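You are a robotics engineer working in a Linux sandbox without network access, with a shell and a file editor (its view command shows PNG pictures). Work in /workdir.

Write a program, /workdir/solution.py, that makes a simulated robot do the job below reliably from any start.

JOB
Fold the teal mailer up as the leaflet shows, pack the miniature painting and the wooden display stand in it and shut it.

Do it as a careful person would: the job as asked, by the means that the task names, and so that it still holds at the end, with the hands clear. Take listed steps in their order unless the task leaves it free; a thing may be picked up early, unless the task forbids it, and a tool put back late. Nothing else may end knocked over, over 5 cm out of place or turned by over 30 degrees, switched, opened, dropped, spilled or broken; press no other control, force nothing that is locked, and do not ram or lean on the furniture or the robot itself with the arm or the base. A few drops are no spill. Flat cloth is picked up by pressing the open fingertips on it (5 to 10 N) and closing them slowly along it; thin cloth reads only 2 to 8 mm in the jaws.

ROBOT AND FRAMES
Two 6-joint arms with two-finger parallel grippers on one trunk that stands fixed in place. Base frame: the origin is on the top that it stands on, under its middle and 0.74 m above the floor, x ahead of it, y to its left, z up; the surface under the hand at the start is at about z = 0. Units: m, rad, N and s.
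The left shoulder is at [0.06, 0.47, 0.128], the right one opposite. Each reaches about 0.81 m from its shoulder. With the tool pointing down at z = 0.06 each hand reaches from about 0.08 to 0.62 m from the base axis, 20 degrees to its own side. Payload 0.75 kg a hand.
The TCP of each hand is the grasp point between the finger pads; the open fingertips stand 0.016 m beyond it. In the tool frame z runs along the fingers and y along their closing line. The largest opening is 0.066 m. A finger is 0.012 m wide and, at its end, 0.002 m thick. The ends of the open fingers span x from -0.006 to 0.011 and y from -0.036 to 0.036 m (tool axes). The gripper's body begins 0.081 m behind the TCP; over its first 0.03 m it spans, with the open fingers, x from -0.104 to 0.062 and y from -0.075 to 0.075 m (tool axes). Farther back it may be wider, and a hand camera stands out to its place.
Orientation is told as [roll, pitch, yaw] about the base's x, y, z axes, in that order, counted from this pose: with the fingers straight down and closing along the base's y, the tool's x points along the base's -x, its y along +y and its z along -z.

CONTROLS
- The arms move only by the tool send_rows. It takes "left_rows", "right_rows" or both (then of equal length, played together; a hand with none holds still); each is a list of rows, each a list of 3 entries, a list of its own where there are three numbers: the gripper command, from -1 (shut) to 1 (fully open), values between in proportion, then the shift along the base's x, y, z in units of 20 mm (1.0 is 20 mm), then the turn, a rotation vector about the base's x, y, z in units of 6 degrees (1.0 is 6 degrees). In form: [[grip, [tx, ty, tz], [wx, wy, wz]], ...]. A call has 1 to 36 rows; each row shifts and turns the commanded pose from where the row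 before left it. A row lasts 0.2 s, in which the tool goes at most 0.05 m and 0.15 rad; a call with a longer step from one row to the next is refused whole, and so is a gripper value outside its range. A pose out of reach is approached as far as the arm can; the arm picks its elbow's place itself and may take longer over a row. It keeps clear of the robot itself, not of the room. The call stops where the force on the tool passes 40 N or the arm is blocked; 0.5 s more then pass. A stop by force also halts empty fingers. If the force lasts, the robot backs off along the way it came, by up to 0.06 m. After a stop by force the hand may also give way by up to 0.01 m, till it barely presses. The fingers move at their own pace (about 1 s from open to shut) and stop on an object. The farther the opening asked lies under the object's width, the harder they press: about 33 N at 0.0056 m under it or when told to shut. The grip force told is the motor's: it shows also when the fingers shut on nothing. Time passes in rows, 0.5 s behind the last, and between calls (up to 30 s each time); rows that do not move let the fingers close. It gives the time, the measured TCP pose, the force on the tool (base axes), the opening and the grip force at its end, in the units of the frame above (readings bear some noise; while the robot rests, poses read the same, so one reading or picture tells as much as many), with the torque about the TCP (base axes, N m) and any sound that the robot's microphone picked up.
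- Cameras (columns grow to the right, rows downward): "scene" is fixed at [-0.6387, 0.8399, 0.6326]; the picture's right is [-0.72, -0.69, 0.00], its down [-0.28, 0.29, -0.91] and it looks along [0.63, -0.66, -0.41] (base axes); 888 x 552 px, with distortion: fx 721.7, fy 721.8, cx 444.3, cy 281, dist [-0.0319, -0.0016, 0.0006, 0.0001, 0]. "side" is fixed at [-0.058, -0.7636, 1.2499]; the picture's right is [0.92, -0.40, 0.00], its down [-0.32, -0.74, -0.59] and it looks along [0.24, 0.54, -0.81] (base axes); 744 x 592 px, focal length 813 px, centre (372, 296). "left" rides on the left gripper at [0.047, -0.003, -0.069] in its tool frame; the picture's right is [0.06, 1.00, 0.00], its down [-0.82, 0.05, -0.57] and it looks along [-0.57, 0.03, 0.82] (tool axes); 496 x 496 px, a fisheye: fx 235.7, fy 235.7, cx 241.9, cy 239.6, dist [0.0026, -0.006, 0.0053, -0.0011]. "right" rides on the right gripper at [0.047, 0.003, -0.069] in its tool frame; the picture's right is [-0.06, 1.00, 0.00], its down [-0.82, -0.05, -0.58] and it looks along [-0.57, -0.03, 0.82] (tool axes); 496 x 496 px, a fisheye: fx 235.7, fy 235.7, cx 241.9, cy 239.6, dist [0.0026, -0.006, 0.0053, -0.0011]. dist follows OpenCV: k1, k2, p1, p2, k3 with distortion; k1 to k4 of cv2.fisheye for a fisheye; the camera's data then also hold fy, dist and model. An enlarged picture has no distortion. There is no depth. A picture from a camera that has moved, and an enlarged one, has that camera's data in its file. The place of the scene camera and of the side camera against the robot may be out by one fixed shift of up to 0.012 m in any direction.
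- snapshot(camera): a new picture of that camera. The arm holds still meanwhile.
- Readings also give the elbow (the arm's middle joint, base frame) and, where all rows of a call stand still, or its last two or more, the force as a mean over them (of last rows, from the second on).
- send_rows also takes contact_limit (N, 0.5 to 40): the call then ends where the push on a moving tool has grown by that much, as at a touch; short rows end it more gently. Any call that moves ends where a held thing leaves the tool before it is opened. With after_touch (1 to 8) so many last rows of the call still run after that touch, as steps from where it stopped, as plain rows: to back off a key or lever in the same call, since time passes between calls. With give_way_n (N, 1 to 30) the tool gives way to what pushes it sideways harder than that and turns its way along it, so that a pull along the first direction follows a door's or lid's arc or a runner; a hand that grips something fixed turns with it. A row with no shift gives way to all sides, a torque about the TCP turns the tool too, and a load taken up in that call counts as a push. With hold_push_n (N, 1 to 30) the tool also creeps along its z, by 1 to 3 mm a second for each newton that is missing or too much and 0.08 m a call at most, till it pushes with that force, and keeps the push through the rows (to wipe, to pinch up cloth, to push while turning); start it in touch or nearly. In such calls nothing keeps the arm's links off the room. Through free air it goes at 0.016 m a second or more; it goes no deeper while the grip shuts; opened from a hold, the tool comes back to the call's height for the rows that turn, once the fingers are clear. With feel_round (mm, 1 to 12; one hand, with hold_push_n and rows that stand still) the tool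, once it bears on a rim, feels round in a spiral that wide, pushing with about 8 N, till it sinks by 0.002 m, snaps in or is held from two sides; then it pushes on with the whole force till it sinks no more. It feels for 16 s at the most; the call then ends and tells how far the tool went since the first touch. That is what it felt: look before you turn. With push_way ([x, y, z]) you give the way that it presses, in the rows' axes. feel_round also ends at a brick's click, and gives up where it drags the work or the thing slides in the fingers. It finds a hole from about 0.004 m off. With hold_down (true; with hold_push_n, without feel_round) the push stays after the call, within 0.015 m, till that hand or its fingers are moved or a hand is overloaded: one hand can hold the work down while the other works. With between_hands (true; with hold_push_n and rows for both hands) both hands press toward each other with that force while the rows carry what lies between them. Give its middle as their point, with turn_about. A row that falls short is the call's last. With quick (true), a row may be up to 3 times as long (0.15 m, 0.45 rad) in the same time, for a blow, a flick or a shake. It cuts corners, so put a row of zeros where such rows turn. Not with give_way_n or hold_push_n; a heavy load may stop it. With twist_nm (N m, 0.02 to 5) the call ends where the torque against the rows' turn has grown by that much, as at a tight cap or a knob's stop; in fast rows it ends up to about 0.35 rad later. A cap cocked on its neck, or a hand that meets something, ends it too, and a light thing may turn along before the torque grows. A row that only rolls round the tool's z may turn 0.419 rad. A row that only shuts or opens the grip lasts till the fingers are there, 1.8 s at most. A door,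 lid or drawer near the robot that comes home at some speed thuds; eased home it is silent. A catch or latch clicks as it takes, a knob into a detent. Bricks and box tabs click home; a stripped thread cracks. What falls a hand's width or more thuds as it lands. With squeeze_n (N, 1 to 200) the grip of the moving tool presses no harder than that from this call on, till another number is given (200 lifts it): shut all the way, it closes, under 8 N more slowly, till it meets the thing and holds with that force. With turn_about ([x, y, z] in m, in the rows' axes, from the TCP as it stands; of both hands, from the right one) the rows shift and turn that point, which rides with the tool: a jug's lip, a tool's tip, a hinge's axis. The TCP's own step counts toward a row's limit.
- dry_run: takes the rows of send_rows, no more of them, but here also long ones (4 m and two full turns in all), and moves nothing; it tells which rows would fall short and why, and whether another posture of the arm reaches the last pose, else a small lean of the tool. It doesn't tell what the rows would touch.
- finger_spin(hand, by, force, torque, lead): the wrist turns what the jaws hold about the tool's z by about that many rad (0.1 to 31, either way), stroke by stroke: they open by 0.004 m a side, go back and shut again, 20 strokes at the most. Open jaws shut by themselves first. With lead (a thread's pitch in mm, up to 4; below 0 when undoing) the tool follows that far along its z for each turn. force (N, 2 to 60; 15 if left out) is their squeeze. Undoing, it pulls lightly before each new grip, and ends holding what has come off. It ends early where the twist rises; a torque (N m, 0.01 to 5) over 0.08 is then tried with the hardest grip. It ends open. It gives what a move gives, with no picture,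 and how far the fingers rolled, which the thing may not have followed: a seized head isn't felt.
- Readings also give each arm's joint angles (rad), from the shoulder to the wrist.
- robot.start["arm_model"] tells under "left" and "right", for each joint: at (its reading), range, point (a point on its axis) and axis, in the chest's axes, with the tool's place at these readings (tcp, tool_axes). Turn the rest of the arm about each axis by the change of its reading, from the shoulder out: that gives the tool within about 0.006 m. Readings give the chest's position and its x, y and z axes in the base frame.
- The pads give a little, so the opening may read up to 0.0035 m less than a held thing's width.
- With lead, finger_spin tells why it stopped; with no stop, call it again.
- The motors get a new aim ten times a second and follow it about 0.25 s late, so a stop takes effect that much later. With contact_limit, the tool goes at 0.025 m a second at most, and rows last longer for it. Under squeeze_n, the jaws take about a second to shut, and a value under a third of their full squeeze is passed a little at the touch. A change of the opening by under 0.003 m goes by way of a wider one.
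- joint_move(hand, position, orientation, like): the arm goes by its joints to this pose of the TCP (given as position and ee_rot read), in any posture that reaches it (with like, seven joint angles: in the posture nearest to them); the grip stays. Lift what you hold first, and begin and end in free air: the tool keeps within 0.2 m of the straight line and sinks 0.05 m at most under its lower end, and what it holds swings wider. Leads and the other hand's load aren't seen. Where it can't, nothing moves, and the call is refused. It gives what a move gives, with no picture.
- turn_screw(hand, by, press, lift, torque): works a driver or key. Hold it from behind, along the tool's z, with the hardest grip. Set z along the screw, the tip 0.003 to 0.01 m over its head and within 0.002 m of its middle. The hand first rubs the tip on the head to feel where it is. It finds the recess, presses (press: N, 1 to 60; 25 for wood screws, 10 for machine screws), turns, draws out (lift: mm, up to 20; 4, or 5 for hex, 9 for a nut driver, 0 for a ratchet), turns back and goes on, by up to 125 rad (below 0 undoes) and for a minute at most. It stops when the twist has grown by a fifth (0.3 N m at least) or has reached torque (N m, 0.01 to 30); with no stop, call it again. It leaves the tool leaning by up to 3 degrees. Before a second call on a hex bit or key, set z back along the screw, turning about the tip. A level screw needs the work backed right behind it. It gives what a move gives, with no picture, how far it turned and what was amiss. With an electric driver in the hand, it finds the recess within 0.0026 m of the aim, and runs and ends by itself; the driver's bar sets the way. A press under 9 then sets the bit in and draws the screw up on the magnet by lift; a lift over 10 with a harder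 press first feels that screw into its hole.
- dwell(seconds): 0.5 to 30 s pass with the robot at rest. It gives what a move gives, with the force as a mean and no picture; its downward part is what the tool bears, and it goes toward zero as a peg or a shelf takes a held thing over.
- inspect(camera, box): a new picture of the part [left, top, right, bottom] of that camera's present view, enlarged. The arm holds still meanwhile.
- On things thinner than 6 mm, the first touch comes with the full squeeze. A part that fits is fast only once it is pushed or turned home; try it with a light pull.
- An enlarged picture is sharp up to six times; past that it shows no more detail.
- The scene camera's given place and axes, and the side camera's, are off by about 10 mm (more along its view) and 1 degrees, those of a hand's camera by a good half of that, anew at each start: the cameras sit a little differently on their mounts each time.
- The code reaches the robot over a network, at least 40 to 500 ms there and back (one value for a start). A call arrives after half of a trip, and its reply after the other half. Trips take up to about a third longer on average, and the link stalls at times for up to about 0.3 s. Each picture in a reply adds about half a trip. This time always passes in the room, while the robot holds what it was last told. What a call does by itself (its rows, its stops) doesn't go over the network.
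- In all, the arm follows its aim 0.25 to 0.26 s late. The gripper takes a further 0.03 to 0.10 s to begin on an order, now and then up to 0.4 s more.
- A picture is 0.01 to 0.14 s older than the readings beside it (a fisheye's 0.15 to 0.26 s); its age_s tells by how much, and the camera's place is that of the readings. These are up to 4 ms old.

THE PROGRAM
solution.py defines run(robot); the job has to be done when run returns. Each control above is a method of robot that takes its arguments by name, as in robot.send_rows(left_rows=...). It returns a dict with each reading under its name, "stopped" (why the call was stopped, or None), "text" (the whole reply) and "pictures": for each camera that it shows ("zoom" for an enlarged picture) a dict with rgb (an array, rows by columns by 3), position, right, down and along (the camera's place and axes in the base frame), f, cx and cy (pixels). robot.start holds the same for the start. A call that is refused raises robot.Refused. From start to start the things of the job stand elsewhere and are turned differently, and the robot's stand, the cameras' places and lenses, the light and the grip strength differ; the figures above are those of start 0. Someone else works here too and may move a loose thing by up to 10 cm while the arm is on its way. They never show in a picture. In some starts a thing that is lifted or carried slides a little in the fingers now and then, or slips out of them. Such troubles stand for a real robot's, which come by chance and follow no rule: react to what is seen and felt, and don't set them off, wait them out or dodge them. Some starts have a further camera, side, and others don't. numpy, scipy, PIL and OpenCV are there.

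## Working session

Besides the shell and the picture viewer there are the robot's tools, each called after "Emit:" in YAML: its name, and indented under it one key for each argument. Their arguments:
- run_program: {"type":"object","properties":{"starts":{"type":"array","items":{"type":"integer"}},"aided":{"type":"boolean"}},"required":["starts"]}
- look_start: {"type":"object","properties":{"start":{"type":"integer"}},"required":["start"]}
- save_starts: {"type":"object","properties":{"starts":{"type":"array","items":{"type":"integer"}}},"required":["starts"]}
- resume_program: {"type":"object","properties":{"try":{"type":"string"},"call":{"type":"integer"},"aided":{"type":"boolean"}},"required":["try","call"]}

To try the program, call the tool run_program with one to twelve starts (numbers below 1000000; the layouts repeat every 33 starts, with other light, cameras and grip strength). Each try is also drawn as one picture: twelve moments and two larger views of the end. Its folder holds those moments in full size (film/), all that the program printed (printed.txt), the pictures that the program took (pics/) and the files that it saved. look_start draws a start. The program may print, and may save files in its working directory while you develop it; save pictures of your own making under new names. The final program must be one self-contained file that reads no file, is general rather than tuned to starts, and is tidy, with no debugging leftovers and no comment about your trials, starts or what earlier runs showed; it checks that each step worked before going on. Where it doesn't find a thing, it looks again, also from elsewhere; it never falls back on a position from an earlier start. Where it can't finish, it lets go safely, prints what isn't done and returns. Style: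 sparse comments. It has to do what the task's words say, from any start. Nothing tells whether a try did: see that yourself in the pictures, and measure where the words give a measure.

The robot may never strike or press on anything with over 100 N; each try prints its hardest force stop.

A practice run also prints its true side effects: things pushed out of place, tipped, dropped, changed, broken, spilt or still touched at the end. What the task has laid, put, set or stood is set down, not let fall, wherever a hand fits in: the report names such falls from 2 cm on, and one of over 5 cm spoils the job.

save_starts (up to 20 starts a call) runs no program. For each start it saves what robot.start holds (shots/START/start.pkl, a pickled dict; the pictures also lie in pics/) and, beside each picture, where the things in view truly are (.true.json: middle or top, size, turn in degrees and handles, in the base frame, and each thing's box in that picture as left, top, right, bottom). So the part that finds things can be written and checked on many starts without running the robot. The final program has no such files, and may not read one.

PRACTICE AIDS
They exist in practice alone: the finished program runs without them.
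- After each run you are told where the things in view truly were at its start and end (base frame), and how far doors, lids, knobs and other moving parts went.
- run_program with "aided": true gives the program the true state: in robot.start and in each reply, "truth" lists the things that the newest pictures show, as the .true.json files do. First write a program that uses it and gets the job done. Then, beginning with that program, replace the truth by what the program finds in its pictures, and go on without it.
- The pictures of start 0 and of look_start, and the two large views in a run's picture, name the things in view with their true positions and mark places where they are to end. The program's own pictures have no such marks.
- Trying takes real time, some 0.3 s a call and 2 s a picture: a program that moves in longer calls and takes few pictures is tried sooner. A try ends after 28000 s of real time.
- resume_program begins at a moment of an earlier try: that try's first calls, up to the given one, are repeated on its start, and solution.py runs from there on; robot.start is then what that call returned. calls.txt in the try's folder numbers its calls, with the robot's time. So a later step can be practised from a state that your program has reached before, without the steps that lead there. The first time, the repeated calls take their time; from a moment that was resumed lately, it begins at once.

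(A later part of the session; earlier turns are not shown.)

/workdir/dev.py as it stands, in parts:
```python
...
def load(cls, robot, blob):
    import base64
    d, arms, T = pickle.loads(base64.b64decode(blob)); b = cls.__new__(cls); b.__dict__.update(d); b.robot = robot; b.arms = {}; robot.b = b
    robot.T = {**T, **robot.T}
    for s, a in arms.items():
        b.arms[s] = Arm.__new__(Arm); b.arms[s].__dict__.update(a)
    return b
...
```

```bash
cd /workdir && ls && cat vis.py && cat tips.py
```

```text
calfit.pkl
core.py
dev.py
e1.py
e2.py
e3.py
e4.py
e5.py
geo.py
id1.py
id2.py
kin.py
last.sh
lay.py
lib0.py
lib1.py
mk.py
mk.sh
mont.py
pics
rect.py
rect2.py
runs
shots
sil.py
solution.py
start0
summ.py
t1.py
t10.py
t11.py
t2.py
t3.py
t4.py
t4b.py
t5.py
t6.py
t7.py
t8.py
t9.py
tips.py
trk.pkl
vis.py
import cv2
import numpy as np
from scipy.ndimage import map_coordinates
from scipy.spatial.transform import Rotation

UP = np.array([0., 0, 1])


def rv(v):
    return Rotation.from_rotvec(v).as_matrix()


def lg(R):
    return Rotation.from_matrix(R).as_rotvec()


def unit(v):
    v = np.asarray(v, float)
    return v / np.linalg.norm(v)


def sn(d):
    return np.sin(np.radians(d))


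def cs(d):
    return np.cos(np.radians(d))


def rz(d):
    return rv(UP * np.radians(d))


def die_line():
    """name: (parent, hinge point, way away from the hinge, outline) in mm; u runs to the lid, v to the left."""
    def both(half):
        return half + [(u, -v) for u, v in half[::-1]]

    def ends(half):
        return half + [(-u, v) for u, v in half[::-1]]
    notch = [(-130 + 10 * sn(a), 10 * cs(a)) for a in (0, 25, 50, 75)]
    corner = [(293.5 + 22 * sn(a), 70.5 + 22 * cs(a)) for a in (0, 22.5, 45, 67.5, 90)]
    slots = [(66.5, 108.3), (-66.5, 108.3)]
    P = {'base': (None, (0, 0), (1, 0), both(slots)),
         'front': ('base', (-66.5, 0), (-1, 0), both([(-66.5, 105), (-130, 105)] + notch)),
         'back': ('base', (66.5, 0), (1, 0), both([(66.5, 105), (129.5, 105)])),
         'lid': ('back', (129.5, 0), (1, 0), both([(129.5, 97), (259.1, 97)])),
         'tuck': ('lid', (259.1, 0), (1, 0), both([(259.1, 92.5)] + corner))}
    ear = [(69, 105), (69, 163), (72.6, 168), (111, 168), (124.2, 143.5), (126.5, 105)]
    wing = [(131.7, 97), (133, 105), (137, 114), (145.2, 124), (158, 133.9), (171, 141.8), (187, 151),
            (233.3, 151), (252, 97)]
    for s in (1, -1):
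        side = {'frontear': ('front', 105, [(-u, v) for u, v in ear]), 'backear': ('back', 105, ear),
                'wing': ('lid', 97, wing), 'outer': ('base', 108.3, ends([(67.5, 108.3), (67.5, 171.3)])),
                'top': (('outer', s), 171.3, ends([(63.5, 171.3), (63.5, 178)])),
                'inner': (('top', s), 178, ends([(63.5, 178), (60.5, 240)]))}
        for name, (parent, v0, outline) in side.items():
            P[name, s] = (parent, (0, s * v0), (0, s), [(u, s * v) for u, v in outline])
    return P


PANELS = die_line()
SLOTS = [[(a * 21, b * 100), (a * 48.5, b * 100), (a * 48.5, b * 104.5), (a * 21, b * 104.5)]
         for a in (1, -1) for b in (1, -1)]
HALF = 1.5


def inside(poly, pts):
    a = np.asarray(poly, float)
    b = np.roll(a, -1, 0)
    x, y = pts[:, :1], pts[:, 1:2]
    cross = (a[:, 1] > y) != (b[:, 1] > y)
    at = a[:, 0] + (y - a[:, 1]) * (b[:, 0] - a[:, 0]) / (b[:, 1] - a[:, 1] + 1e-12)
    return (cross & (x < at)).sum(1) % 2 == 1


def cut_edges():
    """Points on each panel's cut edges, with the direction that leads off the panel."""
    out = {}
    for name, (parent, _, _, outline) in PANELS.items():
        joined = [P[3] for n, P in PANELS.items() if n == parent or P[0] == name]
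        pts, off = [], []
        for loop in [outline] + (SLOTS if name == 'base' else []):
            for a, b in zip(np.array(loop, float), np.roll(loop, -1, 0)):
                L = np.linalg.norm(b - a)
                if L < 3.9:
                    continue
                n = max(1, int(L / 4))
                p = a + (b - a) * ((np.arange(n) + 0.5) / n)[:, None]
                d = np.array([b[1] - a[1], a[0] - b[0]]) / L
                if inside(loop, p[:1] + 0.2 * d)[0] == (loop is outline):
                    d = -d
                free = ~np.any([inside(j, p + 0.3 * d) for j in joined], 0)
                pts += list(p[free])
                off += [d] * free.sum()
        out[name] = (np.c_[pts, np.full(len(pts), HALF)], np.c_[off, np.zeros(len(off))])
    return out


EDGES = cut_edges()


def fold(angles):
    """Each panel's placement (R, t) and its hinge (point, axis) in the mailer's frame."""
    out = {}
    for name, (parent, at, way, _) in PANELS.items():
        R, t = out[parent][:2] if parent else (np.eye(3), np.zeros(3))
        at, axis = np.array([*at, HALF]), np.cross([*way, 0], UP)
        Q = R @ rv(axis * np.radians(angles.get(name, 0)))
        out[name] = (Q, R @ at + t - Q @ at, R @ at + t, R @ axis)
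    return out


def chain(name):
    return [name] + chain(PANELS[name][0]) if name else []


class View:
    def __init__(self, pic):
        self.pic = pic
        self.R = Rotation.from_matrix(np.array([pic['right'], pic['down'], pic['along']]).T).as_matrix()
        self.p = 1000 * np.array(pic['position'], float)
        self.f = np.array([pic['f'], pic.get('fy', pic['f'])])
        self.c = np.array([pic['cx'], pic['cy']])
        self.k = np.zeros(5) if pic.get('dist') is None else np.array(pic['dist'], float)
        self.fisheye = pic.get('model') == 'fisheye'
        self.rgb = cv2.GaussianBlur(pic['rgb'].astype(np.float32), (0, 0), 0.6)
        r, g, b = np.moveaxis(self.rgb, 2, 0)
        self.light = self.rgb.max(2)
        pale = (self.rgb.min(2) > 0.62 * self.light) & (self.light > 90) & (g < 1.25 * r)
        self.white = np.median(self.rgb[pale] / g[pale, None], 0) if pale.sum() > 500 else np.ones(3)
        self.teal = g - r / self.white[0]
        self.card = (self.teal > 0.25 * self.light + 3) & (b < 1.7 * g * self.white[2])
        dark = ((self.light < 75) & ~self.card).astype(np.uint8)
        self.robot = cv2.dilate(cv2.morphologyEx(dark, cv2.MORPH_OPEN, np.ones((9, 9))), np.ones((7, 7))) > 0

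    def project(self, X):
        k = self.k
        if self.fisheye:
            r = np.hypot(X[:, 0], X[:, 1]) + 1e-9
            th = np.arctan2(r, X[:, 2])
            xy = X[:, :2] * (th * np.polyval([*k[3::-1], 1], th ** 2) / r)[:, None]
        else:
            xy = X[:, :2] / np.maximum(X[:, 2:], 1)
            xy = xy * np.polyval([k[1], k[0], 1], np.minimum((xy ** 2).sum(1), 2))[:, None]
        return xy * self.f + self.c

    def rays(self, px):
        xy = (np.asarray(px, float) - self.c) / self.f
        d = np.linalg.norm(xy, axis=1) + 1e-9
        r = d.copy()
        for _ in range(6):
            r = d / np.polyval([*self.k[(3 if self.fisheye else 1)::-1], 1], r ** 2)
        th = r if self.fisheye else np.arctan(r)
        return np.c_[xy * (np.sin(th) / d)[:, None], np.cos(th)]

    def sample(self, image, px):
        return map_coordinates(image, [px[..., 1], px[..., 0]], order=1, mode='constant', output=np.float32)


def hits(placed, eye, X):
    """For the sight lines from the eye through X: where (as a share of the way) each meets each panel."""
    out = np.full((len(placed), len(X)), np.inf)
    for i, (name, (R, t, _, _)) in enumerate(placed.items()):
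        e, x = (eye - t) @ R, (X - t) @ R
        s = (HALF + HALF * np.sign(e[2] - HALF) - e[2]) / (x[:, 2] - e[2] + 1e-9)
        hit = (s > 0) & inside(PANELS[name][3], (e + (x - e) * s[:, None])[:, :2])
        out[i, hit] = s[hit]
    return out


def visible_edges(view, R, p, placed):
    """The cut edges that the camera (R, p in the mailer's frame) should see as the end of a teal face."""
    flat, X, off, owner, faces = [], [], [], [], []
    for i, (name, (Q, t, _, _)) in enumerate(placed.items()):
        pts, d = EDGES[name]
        e = (p - t) @ Q
        q = pts + UP * HALF * np.sign(e[2] - HALF)
        sight = (e - q) / np.linalg.norm(e - q, axis=1)[:, None]
        keep = np.abs(sight[:, 2]) > 0.15
        flat += [q[keep]]
        X += [q[keep] @ Q.T + t]
        off += [d[keep] @ Q.T]
        faces += [(sight * d).sum(1)[keep]]
        owner += [i] * keep.sum()
    flat, X, off, faces, owner = *map(np.concatenate, (flat, X, off, faces)), np.array(owner)
    dist = np.linalg.norm(X - p, axis=1)
    inner, outer = hits(placed, p, X - 2 * off), hits(placed, p, X + 3 * off)
    inner[owner, np.arange(len(X))] = outer[owner, np.arange(len(X))] = np.inf
    keep = (np.minimum(inner.min(0), outer.min(0)) > 1 - 1 / dist) & (((X - p) @ R)[:, 2] > 0.3 * dist)
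    keep &= np.isinf(outer.min(0)) | (faces * 3 * view.f[0] / dist > 1.2)
    along = np.cross(np.array([Q[:, 2] for Q, *_ in placed.values()])[owner], off)
    return flat[keep], owner[keep], off[keep], along[keep]


def find_edges(view, px, normal, reach):
    """Along each normal: how far off the teal face ends, and whether such an end was found."""
    s = np.arange(-reach - 3, reach + 3.1, 0.5)
    at = px[:, None] + normal[:, None] * s[:, None]
    teal, light = view.sample(view.teal, at), view.sample(view.light, at)
    drop = teal[:, :-4] - teal[:, 4:]
    face = np.roll(teal > 0.25 * light + 3, 1, 1)[:, :-4]
    good = face & (drop > 0.2 * teal[:, :-4] + 2)
    good &= view.sample(view.robot, at)[:, 2:-2] == 0
    good[:, 1:-1] &= (drop[:, 1:-1] >= drop[:, :-2]) & (drop[:, 1:-1] >= drop[:, 2:])
    good[:, [0, -1]] = False
    s = s[2:-2]
    j = np.clip(np.where(good, np.minimum(drop, 25) / (1 + (2 * s / reach) ** 2), 0).argmax(1), 1, len(s) - 2)
    i = np.arange(len(px))
    a, b, c = drop[i, j - 1], drop[i, j], drop[i, j + 1]
    return s[j] + 0.25 * np.clip((a - c) / np.minimum(a - 2 * b + c, -1e-6), -1, 1), good[i, j]


def fit(view, R, p, angles, spread, shift=6., turn=3., reaches=(24, 16, 10, 6, 4, 3), dbg=None):
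    """Fits the camera's pose in the mailer's frame and the hinges named in spread to one picture."""
    names, free = list(PANELS), list(spread)
    moves = np.array([[h in chain(n) for h in free] for n in names], float).reshape(len(names), -1)
    prior = np.diag(1 / np.r_[[shift] * 3, [np.radians(turn)] * 3, np.radians(list(spread.values()))] ** 2)
    x, angles = np.zeros(6 + len(free)), dict(angles)

    def edge_points():
        return np.einsum('nij,nj->ni', np.array([P[0] for P in placed.values()])[owner], flat) + \
            np.array([P[1] for P in placed.values()])[owner]
    placed = fold(angles)
    for reach in reaches:
        flat, owner, off, along = visible_edges(view, R, p, placed)
        X = edge_points()
        px = view.project((X - p) @ R)
        tangent = view.project((X + along - p) @ R) - px
        normal = tangent[:, ::-1] * [1, -1] / (np.linalg.norm(tangent, axis=1)[:, None] + 1e-9)
        normal *= np.sign(((view.project((X + off - p) @ R) - px) * normal).sum(1))[:, None]
        shown = (view.sample(view.robot, px) == 0) & (view.sample(view.light, px) > 0)
        d, found = find_edges(view, px, normal, reach)
        target, found = (px * normal).sum(1) + d, found & shown
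        for _ in range(4):
            X = edge_points()
            C = (X - p) @ R
            now = view.project(C)
            miss = target - (now * normal).sum(1)
            G = np.stack([((view.project(C + 0.1 * e) - now) * normal).sum(1) / 0.1 for e in np.eye(3)], 1) @ R.T
            J = np.c_[-G, np.cross(G, X - p), moves[owner] * np.array(
                [(np.cross(placed[h][3], X - placed[h][2]) * G).sum(1) for h in free]).reshape(len(free), len(X)).T]
            scale = max(0.6, reach / 5)
            w = found / (1 + (miss / scale) ** 2) / (2.5 * scale) ** 2
            H = J.T @ (J * w[:, None]) + prior
            step = np.linalg.solve(H, J.T @ (w * miss) - prior @ x)
            x += step
            R, p = rv(step[3:6]) @ R, p + step[:3]
            for h, a in zip(free, step[6:]):
                angles[h] = angles.get(h, 0) + np.degrees(a)
            placed = fold(angles)
    match = found & (np.abs(miss) < 1.2)
    if dbg is not None:
        dbg.update(px=now, match=match, shown=shown, found=found, miss=miss, flat=flat, owner=owner, normal=normal, G=G, off=off)
    cov = np.linalg.inv(H)
    return dict(R=R, p=p, angles=angles, matched=match.sum(), shown=shown.sum(), cov=cov,
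                sigma=dict(zip(free, np.degrees(np.sqrt(np.diag(cov)[6:])))))
from vis import *
def tip_corners(views):
    """The two corners of each open fingertip in a hand camera's pictures: left pair, then right pair."""
    light = np.percentile([v.light for v in views], 80, axis=0).astype(np.float32)
    x0, y0 = (views[0].c - [200, 130]).astype(int)
    fine = cv2.resize(light[y0:y0 + 220, x0:x0 + 400], None, fx=4, fy=4, interpolation=cv2.INTER_CUBIC)
    level = (np.percentile(fine, 15) + cv2.dilate(fine, np.ones((25, 25)))) / 2
    dark = cv2.morphologyEx((fine < np.minimum(level, 100)).astype(np.uint8), cv2.MORPH_OPEN, np.ones((5, 5)))
    out = []
    for side, half in ((1, dark[:, :800]), (-1, dark[:, :799:-1])):
        loops = cv2.findContours(np.ascontiguousarray(half), cv2.RETR_EXTERNAL, cv2.CHAIN_APPROX_NONE)[0]
        c = max(loops, key=cv2.contourArea)[:, 0].astype(float)
        c = np.roll(c, -np.argmax(c @ [0.8, -1]), 0)
        dist = np.linalg.norm(c - c[0], axis=1) / 4
        lines = []
        for way, near, far in ((1, 4, 22), (-1, 4, 14), (-1, 28, 46)):
            d = dist[::way]
            q = c[::way][np.argmax(d > near):np.argmax(d > far)]
            n = np.linalg.svd(q - q.mean(0), full_matrices=False)[2][1]
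            lines.append([*n, -n @ q.mean(0)])
        for a, b in zip(lines, lines[1:]):
            x, y, w = np.cross(a, b)
            out.append([x0 - 0.375 + (x / w if side > 0 else 1599 - x / w) / 4, y0 - 0.375 + y / w / 4])
    return np.array(out)
```

```bash
cd /workdir && cat core.py && cat dev.py && cat mk.py && cat last.sh && cat e5.py
```

```text
from vis import *
from tips import *
from scipy.optimize import least_squares

HANDS = {1: 'left', -1: 'right'}
JOINTS = [0, 1, 3, 4, 5, 6]
TIP = np.array([4, 0, 15.5])
TIP_CORNERS = np.array([(9, -1, 15.1), (-1.1, -1, 15.2), (9, 1, 15.1), (-1.1, 1, 15.2)])
STICTION = np.array([2.7, 3.7, 6.3, 1.8, 3, 1.5]) * 1e-3


class Stuck(Exception):
    pass


def axes(z, x):
    z = unit(z)
    x = unit(np.array(x, float) - z * (z @ x))
    return np.array([x, np.cross(z, x), z]).T


class Arm:
    """Kinematics of the fingertips' middle; offset turns joint readings into true angles."""

    def __init__(self, start, side):
        self.side, self.name = side, HANDS[side]
        model = start['arm_model'][self.name]
        C, c = np.array(start['chest axes']).T, np.array(start['chest position'])
        self.zero, self.range = np.array(model['at'])[JOINTS], np.array(model['range'])[JOINTS]
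        self.points = 1000 * (np.array(model['point'])[JOINTS] @ C.T + c)
        self.axes = np.array([unit(C @ a) for a in np.array(model['axis'])[JOINTS]])
        self.skews = [np.cross(np.eye(3), a) for a in self.axes]
        self.tool = Rotation.from_matrix(C @ np.array(model['tool_axes']).T).as_matrix()
        self.tip = 1000 * (C @ model['tcp'] + c) + self.tool @ TIP
        self.offset, self.heading, self.grip = np.zeros(6), np.zeros(6), 1.
        self.read(start)
        self.halt()
        self.sent = self.fk(self.lead(self.q))
        p, R = self.told
        view = View(start['pictures'][self.name])
        self.mount = self.given_mount = ((view.p - p) @ R, R.T @ view.R)

    def read(self, reply):
        R = Rotation.from_euler('xyz', reply[self.name + '_ee_rot']).as_matrix() @ np.diag([-1., 1, -1])
        self.told = (1000 * np.array(reply[self.name + '_position']) + R @ TIP, R)
        self.q = self.ik(*self.told, np.array(reply[self.name + '_joint angles'])[JOINTS])
        self.width = 1000 * reply[self.name + '_gripper_width']
        self.force = np.array(reply[self.name + '_force'], float)

    def halt(self):
        self.sent, self.aim, self.drift = self.told, self.q.copy(), np.zeros(6)

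    def links(self, q):
        R, t, P, A = np.eye(3), np.zeros(3), np.zeros((6, 3)), np.zeros((6, 3))
        for j, (K, d) in enumerate(zip(self.skews, q - self.zero)):
            P[j], A[j] = R @ self.points[j] + t, R @ self.axes[j]
            R = R @ (np.eye(3) + np.sin(d) * K + (1 - np.cos(d)) * K @ K)
            t = P[j] - R @ self.points[j]
        return R @ self.tip + t, R @ self.tool, P, A

    def fk(self, q):
        return self.links(q)[:2]

    def ik(self, p, R, q):
        q = np.array(q, float)
        for _ in range(40):
            a, Q, P, A = self.links(q)
            e = np.r_[(p - a) / 1000, lg(R @ Q.T)]
            if np.abs(e).max() < 1e-5:
                break
            J = np.c_[np.cross(A, a - P) / 1000, A].T
            d = np.linalg.solve(J.T @ J + 1e-6 * np.eye(6), J.T @ e)
            q += d * min(1, 0.4 / np.abs(d).max())
        return q

    def posture(self, p, R):
        d = p - self.points[0]
        q = self.ik(p, R, [self.axes[0, 2] * np.arctan2(d[1], d[0]), 0.2, 1.2, 0, 1.4, 0])
        if q[4] < 0:
            q[3:] = q[3] + np.pi, -q[4], q[5] + np.pi
        return (q + np.pi) % (2 * np.pi) - np.pi

    def reaches(self, p, R, q):
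        within = (q > self.range[:, 0] + 0.03).all() and (q < self.range[:, 1] - 0.03).all() and q[2] > 0.3
        return within and np.linalg.norm(self.fk(q)[0] - p) < 1

    @property
    def pose(self):
        return self.fk(self.q + self.offset)

    @property
    def goal(self):
        return self.fk(self.aim + self.offset)

    def camera(self, q=None):
        p, R = self.fk((self.q if q is None else q) + self.offset)
        return p + R @ self.mount[0], R @ self.mount[1]

    def plan(self, way, step, swing):
        """Joint angles and grip, row by row: along straight lines, or with swing by the joints."""
        q, grip, out = self.aim + self.offset, self.grip, []
        for p1, R1, *g in way:
            p0, R0 = self.fk(q)
            w = lg(R1 @ R0.T)
            n = max(np.linalg.norm(p1 - p0) / step, np.linalg.norm(w) / 0.12, 1e-3)
            if swing:
                q0, q1 = q, self.posture(p1, R1)
                n = max(n, np.abs(q1 - q0).max() / 0.25)
                path = [self.fk(q0 + (q1 - q0) * s) for s in np.linspace(0, 1, 13)]
                for (a, A), (b, B) in zip(path, path[1:]):
                    n = max(n, 12 * np.linalg.norm(b - a) / 42, 12 * np.linalg.norm(lg(B @ A.T)) / 0.13)
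            for s in np.linspace(0, 1, int(np.ceil(n)) + 1)[1:]:
                q = q0 + (q1 - q0) * s if swing else self.ik(p0 + (p1 - p0) * s, rv(w * s) @ R0, q)
                out.append((q - self.offset, grip + (g[0] - grip) * s if g else grip))
            grip = out[-1][1]
            if not self.reaches(p1, R1, q):
                raise Stuck(f'the {self.name} hand does not reach {p1.round()}')
        return out

    def lead(self, q):
        """The angles to ask for so that the soft joints come to rest at q despite weight and friction."""
        tip, _, P, A = self.links(q)
        load = np.zeros(6)
        for j, masses in ((1, [(1, P[2]), (0.6, P[4]), (0.5, tip)]), (2, [(0.6, P[4]), (0.5, tip)])):
            load[j] = sum(m * np.cross(UP, c - P[j]) @ A[j] for m, c in masses) / 1000
        return q - 0.023 * load + self.heading * (STICTION + [0, 0.0134 * abs(load[1]), 0, 0, 0, 0])

    def learn(self):
        (p, R), (a, A) = self.told, self.fk(self.aim)
        self.drift += np.r_[p - a, 0.5 * lg(R @ A.T)]

    def row(self, q, grip):
        self.heading = np.clip(self.heading + (q - self.aim) / 0.002, -1, 1)
        self.aim, self.grip = q, grip
        (p0, R0), (p1, R1) = self.sent, self.fk(self.lead(q))
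        p1, R1 = p1 - self.drift[:3], rv(-self.drift[3:]) @ R1
        d, w = p1 - R1 @ TIP - p0 + R0 @ TIP, lg(R1 @ R0.T)
        k = min(1, 49 / (np.linalg.norm(d) + 1e-9), 0.148 / (np.linalg.norm(w) + 1e-9))
        R1 = rv(k * w) @ R0
        self.sent = (p0 + k * d + (R1 - R0) @ TIP, R1)
        return [float(np.clip(grip, -1, 1)), (k * d / 20).tolist(), (np.degrees(k * w) / 6).tolist()]


class Bench:
    def __init__(self, robot):
        self.robot = robot
        self.arms = {side: Arm(robot.start, side) for side in HANDS}
        self.centre, self.yaw, self.angles = np.zeros(3), 0., {}
        self.said = ''

    def take(self, reply):
        for arm in self.arms.values():
            if arm.name + '_position' in reply:
                arm.read(reply)
        return reply

    def move(self, ways, step=35, swing=False, free=False, **limits):
        """ways: side -> poses. free: the hands end in the air, so what they lack there is sag."""
        plans = {s: self.arms[s].plan(way if isinstance(way, list) else [way], step, swing) for s, way in ways.items()}
        n = max(map(len, plans.values()))
        for i in range(0, n, 36):
            rows = {HANDS[s] + '_rows': [self.arms[s].row(*plan[min(k, len(plan) - 1)]) for k in range(i, min(i + 36, n))]
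                    for s, plan in plans.items()}
            reply = self.take(self.robot.send_rows(**rows, **limits))
            self.said = reply['text']
            if reply['stopped']:
                for s in plans:
                    self.arms[s].halt()
                return False
        for s in plans if free else ():
            self.arms[s].learn()
        return True

    def at(self, p, R, shift=(0, 0, 0)):
        """The hand's pose that puts the point shift of the tool at p, with R, both in the mailer's frame."""
        M = rz(self.yaw)
        return self.centre + M @ (np.array(p, float) - R @ shift), M @ R

    def local(self, p, R):
        M = rz(self.yaw)
        return (p - self.centre) @ M, M.T @ R

    def snap(self, camera, wait=True):
        if wait:
            self.take(self.robot.dwell(seconds=0.5))
        return View(self.robot.snapshot(camera=camera)['pictures'][camera])

    def calibrate(self):
        """Finds the joints' offsets, the hand cameras' mounts and the blank's place from views of the blank."""
        shots, corners, x = [], {}, np.zeros(27)
        centre, yaw = self.centre.copy(), self.yaw
        scale = np.r_[30, 30, 10, np.tile(np.r_[np.radians([1, 1, 1, 3, 3, 3]), 6, 3, 6, np.radians([0.7] * 3)], 2)]

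        def misfit(x):
            y = x * scale
            self.centre, self.yaw = centre + [*y[:2], 0], yaw + y[2]
            for arm, z in zip(self.arms.values(), y[3:].reshape(2, 12)):
                arm.offset = z[:6]
                arm.mount = (arm.given_mount[0] + z[6:9], rv(z[9:]) @ arm.given_mount[1])
            out = [x]
            for arm, q, _, found, weight in shots:
                p, R = self.local(*arm.camera(q))
                out.append(weight @ np.r_[found['p'] - p, lg(found['R'] @ R.T)])
            for arm, (view, px) in corners.items():
                tips = TIP_CORNERS * [1, 33, 1] - TIP
                out.append((view.project((tips - arm.mount[0]) @ arm.mount[1]) - px).ravel() / 0.6)
            return np.concatenate(out)
        for k, (u, v, z, lean, turn) in enumerate([(110, 150, 130, (0, -0.2), 20), (40, 170, 50, (0.1, -0.7), 70),
                                                   (130, 130, 70, (0.3, -0.3), -40), (40, 130, 40, (-0.2, 0), 0),
                                                   (80, 130, 60, (0.3, -0.4), 110)]):
            self.move({s: self.at((u, s * v, z), axes((lean[0], s * lean[1], -1), (-cs(turn), -s * sn(turn), 0)))
                       for s in HANDS}, swing=True, free=True)
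            for s, arm in self.arms.items():
                view = self.snap(arm.name, s > 0)
                found = fit(view, *self.local(*arm.camera())[::-1], {}, {}, 10, 4, (30, 24, 16, 10, 6, 4, 3)[min(2 * k, 2):])
                if found['matched'] > max(60, 0.6 * found['shown']):
                    cov = found['cov'] + np.diag(np.r_[[0.4] * 3, np.radians([0.12] * 3)] ** 2)
                    shots.append((arm, arm.q, view, found, np.linalg.cholesky(np.linalg.inv(cov)).T))
                views = [shot[2] for shot in shots if shot[0] is arm]
                if len(views) > 3:
                    corners[arm] = (view, tip_corners(views))
            x = least_squares(misfit, x, loss='soft_l1', f_scale=2).x
            self.cal = misfit(x)
        return len(shots)
import sys, pickle
np.set_printoptions(precision=1, suppress=True, linewidth=200)
SH = {'front wall': 'front', 'back wall': 'back', 'lid': 'lid', 'tuck flap': 'tuck'}
for _s, _n in HANDS.items():
    for _a, _b in {'front ear': 'frontear', 'back ear': 'backear', 'outer wall': 'outer', 'wall top': 'top', 'inner wall': 'inner', 'lid wing': 'wing'}.items():
        SH[_n + ' ' + _a] = (_b, _s)
def short(k):
    return {'front': 'F', 'back': 'B', 'lid': 'Lid', 'tuck': 'T'}[k] if isinstance(k, str) else 'lr'[k[1] < 0] + {'frontear': 'fe', 'backear': 'be', 'outer': 'o', 'top': 't', 'inner': 'i', 'wing': 'w'}[k[0]]
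class Spy:
    def __init__(s, robot):
        s.robot, s.start, s.Refused, s.T, s.last, s.b, s.quiet = robot, robot.start, robot.Refused, {}, {}, None, False
        s.note(robot.start)
    def note(s, r):
        s.T.update({t['name']: t for t in r.get('truth', [])}); s.time = r.get('time')
    def angles(s):
        return {v: s.T['teal mailer ' + k]['now'] for k, v in SH.items() if 'teal mailer ' + k in s.T}
    def state(s, full=False):
        m = s.T.get('teal mailer'); A = s.angles()
        now = {short(k): round(a) for k, a in A.items()}
        if m: now['M'] = f"{m['centre'][0]*1000:.0f},{m['centre'][1]*1000:.0f},{m['centre'][2]*1000:.0f},{(m['yaw']+270)%360-180:.0f},t{m['tilt']}"
        out = ' '.join(f'{k}={v}' for k, v in now.items() if v != (0 if full else s.last.get(k, 0))); s.last = now
        return out
    def __getattr__(s, name):
        def call(**k):
            r = getattr(s.robot, name)(**k); s.note(r)
            if name == 'send_rows' and not s.quiet:
                b = s.b; out = ''
                for side, h in HANDS.items():
                    if h + '_rows' in k:
                        a = b.arms[side]; a.read(r); M = rz(b.yaw)
                        out += f" {h[0].upper()}{b.local(*a.pose)[0].round().astype(int)} e{((a.pose[0]-a.goal[0])@M).round().astype(int)} F{(a.force@M).round().astype(int)} w{a.width:.0f}".replace('  ', ' ').replace('[ ', '[').replace('  ', ' ')
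                snd = [l for l in r['text'].split('\n') if 'sound' in l.lower() or 'click' in l.lower() or 'short' in l.lower()]
                print(f"{s.robot._n - 1}{out} {s.state()}", r['stopped'] or '', *snd)
            elif not s.quiet:
                st = s.state()
                if st: print(s.robot._n - 1, name, st)
            return r
        return call
def sync(b, pose=True):
    m = b.robot.T['teal mailer']; b.angles = b.robot.angles()
    if pose: b.centre = np.array([*m['centre'][:2], 0]) * 1000 + getattr(b, 'dc', 0); b.yaw = (m['yaw'] + 270) % 360 - 180 + getattr(b, 'dy', 0)
def save(b, name):
    d = {k: v for k, v in b.__dict__.items() if k not in ('robot', 'arms')}
    pickle.dump((d, {s: a.__dict__ for s, a in b.arms.items()}, b.robot.T), open(name + '.pkl', 'wb')); print('SAVED', name, 'call', b.robot.robot._n - 1)
def load(cls, robot, blob):
    import base64
    d, arms, T = pickle.loads(base64.b64decode(blob)); b = cls.__new__(cls); b.__dict__.update(d); b.robot = robot; b.arms = {}; robot.b = b
    robot.T = {**T, **robot.T}
    for s, a in arms.items():
        b.arms[s] = Arm.__new__(Arm); b.arms[s].__dict__.update(a)
    return b
def begin(robot, cls=None):
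    cls = cls or Bench
    if BLOB: return load(cls, robot, BLOB)
    b = robot.b = cls(robot); sync(b); c, y = b.centre.copy(), b.yaw
    robot.quiet = True; n = b.calibrate(); robot.quiet = False; b.dc, b.dy = b.centre - c, b.yaw - y
    print('cal', n, b.dc, round(b.dy, 2), 'rms', b.cal[27:].std().round(2), *[np.r_[np.degrees(a.offset), a.mount[0] - a.given_mount[0]] for a in b.arms.values()])
    save(b, 'cal')
    return b
def run(robot):
    so = sys.stdout; sys.stdout = open('log.txt', 'w')
    try: main(Spy(robot))
    except Exception:
        import traceback; print(*traceback.format_exc().split('\n')[-8:], sep='\n')
    finally: sys.stdout.close(); sys.stdout = so
import sys,re,base64,os
parts=[f for f in ('vis.py','tips.py','core.py','job.py') if os.path.exists(f)]+['dev.py',sys.argv[1]]
src=''.join(re.sub(r'(?m)^from (vis|tips|core|job) import \*\n','',open(f).read())+'\n' for f in parts)
blob=base64.b64encode(open(sys.argv[2],'rb').read()).decode() if len(sys.argv)>2 else ''
open('solution.py','w').write(src+f'BLOB={blob!r}\n')
compile(src,'s','exec')
D=$(ls -d runs/* | tail -1); cut -c1-${1:-150} $D/log.txt
def finger(R,d,w=66): return np.array([0,np.sign(R[:,1]@d)*w/2,0])
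def main(robot):
    b=begin(robot); L,Rr=b.arms[1],b.arms[-1]; robot.quiet=True
    def hold(u,v,lean):
        RH=axes((0,-lean,-1),(0,-1,0)) if lean else axes((0,0,-1),(-1,0,0))
        b.move({1:b.at((u,v,60),RH)},swing=True,free=True)
        b.move({1:b.at((u,v,14),RH)},step=15,free=True)
        b.move({1:b.at((u,v,-6),RH)},step=4); print('hold',L.force)
    def attempt(edge,d,t,r,tilt,lean,low,comp,name,hs=(1,2,4,7,11)):
        sync(b); d=np.array([*d,0.]); e=np.array([*edge,0.]); t=np.array([*t,0.])
        z=d*sn(lean)+cs(lean)*(-t*sn(tilt)-UP*cs(tilt)); R=axes(z,t)
        P=lambda s,h: b.at(e+d*s+UP*(h+6.3*abs(sn(tilt))+0.4),R,finger(R,-d))
        def now():
            x=(Rr.pose[0]-P(0,0)[0])@rz(b.yaw); return f"({x@d:.1f},{x[2]:.1f}|{-Rr.force@rz(b.yaw)@d:.0f}|{','.join(str(robot.angles()[k]) for k in name)})"
        b.move({-1:P(-4,30)},swing=True,free=True); b.move({-1:P(-4,8)},step=10,free=True)
        b.move({-1:P(-4,low)},step=3); out=now()
        b.move({-1:P(comp,low)},step=3); out+=now()
        for h in hs:
            b.move({-1:P(comp+r-np.sqrt(r*r-h*h),low+h)},step=3); out+=now()
        print(f'tilt {tilt} lean {lean} low {low} comp {comp}:',out,*robot.state().split('M=')[1:])
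        b.move({-1:P(-6,30)})
    hold(30,0,0.6)
    for tilt,lean,low,comp in [(45,6,0,6),(20,6,0,6),(0,18,0,6),(0,12,0,6),(0,6,0,6)]:
        attempt((-130,-85),(1,0),(0,-1),63,tilt,lean,low,comp,['front'])
```

View /workdir/start0/pics/000_scene.png

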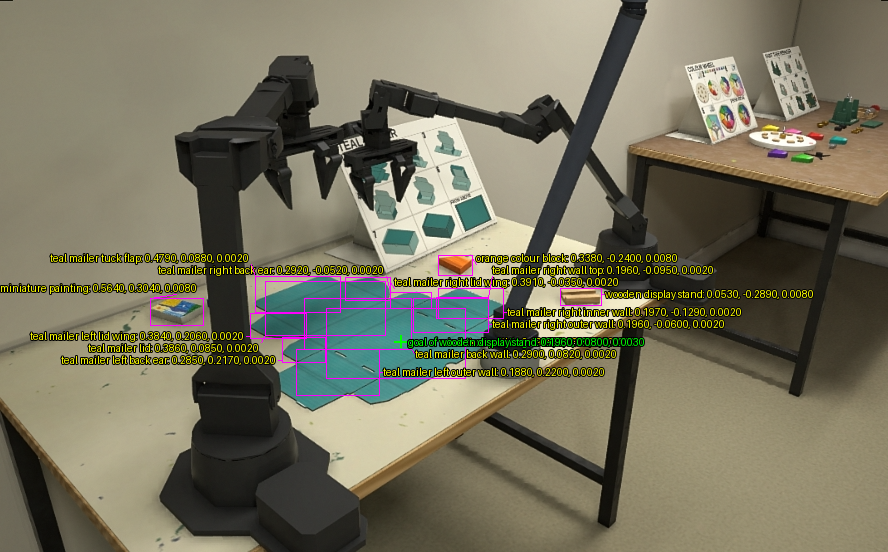

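```bash
cd /workdir && ls runs runs/023* runs/015* && cat runs/023*/log.txt | cut -c1-220 && cat e3.py && python3 -c "
import json
d=json.load(open('shots/23/pics/000_scene.true.json')) if __import__('os').path.exists('shots/23/pics/000_scene.true.json') else None
print(json.dumps(d)[:5000])
"; ls shots/23 shots/23/pics
```

```text
runs:
003_start2
004_start2
005_start2
006_start2
007_start23
008_start23
009_start2
009_start23
009_start31
010_start23
011_start23
012_start23
013_start23
014_start23
015_start23
016_start23
017_start23
018_start23
019_start23
020_start23
021_start23
022_start23
023_start23

runs/015_start23:
calls.txt
film
film.png
log.txt
pics
printed.txt
solution.py

runs/023_start23:
calls.txt
film
film.png
log.txt
pics
printed.txt
solution.py
hold [-2.1  7.6 19.7]
tilt 45 lean 6 low 0 comp 6: (-2.8,0.3|0|0.0)(2.5,-1.5|4|0.0)(2.6,-1.3|0|0.4)(2.5,1.0|1|1.9)(6.8,4.2|-0|1.2)(7.7,7.0|-1|1.2)(8.2,11.3|-1|1.2) 219,37,2,6,t0
tilt 20 lean 6 low 0 comp 6: (-3.8,-0.1|-0|1.2)(1.7,-0.9|4|1.1)(1.8,-0.8|2|1.4)(1.8,-0.2|1|2.1)(1.6,1.0|3|3.0)(7.1,6.4|-0|1.1)(7.3,10.0|0|1.1) 219,36,2,6,t0
tilt 0 lean 18 low 0 comp 6: (-4.3,0.0|-0|1.1)(2.0,-0.3|4|1.0)(2.0,-0.4|3|1.0)(2.0,0.2|3|1.7)(2.1,1.5|2|2.7)(2.4,4.0|2|4.8)(2.3,7.6|1|4.4)
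tilt 0 lean 12 low 0 comp 6: (-3.9,-0.4|-1|0.4)(2.2,-0.5|2|0.3)(2.0,-0.4|1|0.3)(2.0,0.2|2|0.7)(3.2,2.8|0|0.7)(5.0,6.9|-0|0.7)(5.5,9.7|0|0.7)
tilt 0 lean 6 low 0 comp 6: (-4.5,-0.3|-1|0.7)(-0.6,-0.8|4|0.7)(2.1,-0.7|1|0.7)(2.1,-0.5|0|0.8)(2.2,2.3|0|1.4)(3.7,6.0|0|1.3)(5.4,9.4|1|1.3)
def main(robot):
    b=robot.b=Bench(robot); robot.quiet=True; rg=np.random.default_rng(1); D=[]
    def rec(kind):
        q={s:a.q.copy() for s,a in b.arms.items()}; F={s:a.force.copy() for s,a in b.arms.items()}
        b.take(robot.dwell(seconds=0.5))
        for s,a in b.arms.items(): D.append((s,kind,a.ik(*a.sent,a.aim),a.heading.copy(),q[s],a.q.copy(),a.aim.copy(),F[s],a.force.copy()))
    for i in range(24):
        W={}
        for s,a in b.arms.items():
            while True:
                p=np.array([rg.uniform(120,380),s*rg.uniform(130,280),rg.uniform(60,150)]); t=rg.uniform(-70,150)
                R=axes((rg.uniform(-0.3,0.5),-s*rg.uniform(-0.1,0.9),-1),(-cs(t),-s*sn(t),0)); q=a.posture(p,R)
                if a.reaches(p,R,q) and q[4]>0.35 and q[2]>0.5: break
            W[s]=(p,R)
        b.move(W,swing=True); rec(0)
        for k,d in ((1,30),(2,8),(3,3)):
            W={s:(p+d*unit(rg.normal(size=3)),R) for s,(p,R) in W.items()}
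            try: b.move(W,step=d/2); rec(k)
            except Stuck: pass
    pickle.dump(D,open('trk.pkl','wb'))
{"time_s": 0.0, "things": [{"name": "teal mailer", "centre": [0.217, 0.042, 0.002], "size": [0.216, 0.133, 0.003], "yaw": -84.0, "tilt": 0, "foot_top_z": [0.0, 0.003], "box": [277, 312, 443, 371]}, {"name": "miniature painting", "centre": [0.35, 0.441, 0.008], "size": [0.08, 0.055, 0.016], "yaw": 47.0, "tilt": 0, "foot_top_z": [0.0, 0.016], "box": [291, 259, 328, 277]}, {"name": "teal mailer inside", "top": [0.221, 0.042, 0.003], "size": [0.172, 0.106], "yaw": -84.0}, {"name": "wooden display stand", "centre": [0.066, -0.298, 0.008], "size": [0.07, 0.04, 0.016], "yaw": -8.0, "tilt": 0, "foot_top_z": [0.0, 0.016], "box": [366, 433, 449, 481]}, {"name": "teal mailer right back ear", "centre": [0.326, -0.083, 0.002], "handles": [[0.324, -0.108, 0.002]], "moves": "turns", "axis": [-1.0, -0.1, 0.0], "pivot": [0.325, -0.053, 0.002], "now": 0.0, "shut_open": [90.0, 0.0], "box": [443, 336, 483, 354]}, {"name": "teal mailer right lid wing", "centre": [0.423, -0.059, 0.002], "handles": [[0.44, -0.08, 0.002]], "moves": "turns", "axis": [-1.0, -0.1, 0.0], "pivot": [0.418, -0.036, 0.002], "now": 0.0, "shut_open": [90.0, 0.0], "box": [470, 326, 493, 338]}, {"name": "teal mailer right outer wall", "centre": [0.23, -0.098, 0.002], "moves": "turns", "axis": [-1.0, -0.1, 0.0], "pivot": [0.227, -0.066, 0.002], "now": 0.0, "shut_open": [90.0, 0.0], "box": [366, 346, 469, 386]}, {"name": "teal mailer right wall top", "centre": [0.233, -0.132, 0.002], "moves": "turns", "axis": [-1.0, -0.1, 0.0], "pivot": [0.233, -0.129, 0.002], "now": 0.0, "shut_open": [90.0, 0.0], "box": [400, 361, 466, 386]}, {"name": "teal mailer back wall", "centre": [0.314, 0.051, 0.002], "moves": "turns", "axis":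 [0.1, -1.0, 0.0], "pivot": [0.283, 0.048, 0.002], "now": -0.0, "shut_open": [90.0, 0.0], "box": [353, 304, 473, 345]}, {"name": "teal mailer right inner wall", "centre": [0.237, -0.166, 0.002], "handles": [[0.239, -0.19, 0.002]], "moves": "turns", "axis": [-1.0, -0.1, 0.0], "pivot": [0.234, -0.135, 0.002], "now": 0.0, "shut_open": [90.0, 0.0], "box": [404, 363, 509, 401]}, {"name": "orange colour block", "centre": [0.338, -0.24, 0.008], "size": [0.074, 0.052, 0.016], "yaw": -7.0, "tilt": 0, "foot_top_z": [0.0, 0.016], "box": [522, 366, 583, 378]}, {"name": "teal mailer lid", "centre": [0.41, 0.06, 0.002], "moves": "turns", "axis": [0.1, -1.0, 0.0], "pivot": [0.346, 0.054, 0.002], "now": -0.0, "shut_open": [90.0, 0.0], "box": [385, 292, 505, 334]}, {"name": "teal mailer right front ear", "centre": [0.133, -0.102, 0.002], "handles": [[0.14, -0.126, 0.002]], "moves": "turns", "axis": [-1.0, -0.1, 0.0], "pivot": [0.128, -0.072, 0.002], "now": -0.0, "shut_open": [90.0, 0.0], "box": [326, 369, 392, 394]}, {"name": "teal mailer left back ear", "centre": [0.3, 0.185, 0.002], "handles": [[0.294, 0.209, 0.002]], "moves": "turns", "axis": [1.0, 0.1, 0.0], "pivot": [0.305, 0.156, 0.002], "now": 0.0, "shut_open": [90.0, 0.0], "box": [332, 298, 380, 312]}, {"name": "teal mailer tuck flap", "centre": [0.503, 0.069, 0.002], "handles": [[0.522, 0.071, 0.002]], "moves": "turns", "axis": [0.1, -1.0, 0.0], "pivot": [0.475, 0.067, 0.002], "now": -0.0, "shut_open": [90.0, 0.0], "box": [444, 288, 505, 310]}, {"name": "teal mailer left outer wall", "centre": [0.203, 0.181, 0.002], "moves": "turns", "axis": [1.0, 0.1, 0.0], "pivot": [0.206, 0.15, 0.002], "now": 0.0, "shut_open": [90.0, 0.0], "box": [256, 303, 350, 330]}]}
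shots/23:
pics
start.pkl

shots/23/pics:
000_left.json
000_left.png
000_left.true.json
000_right.json
000_right.png
000_right.true.json
000_scene.json
000_scene.png
000_scene.true.json
000_side.json
000_side.png
000_side.true.json
```

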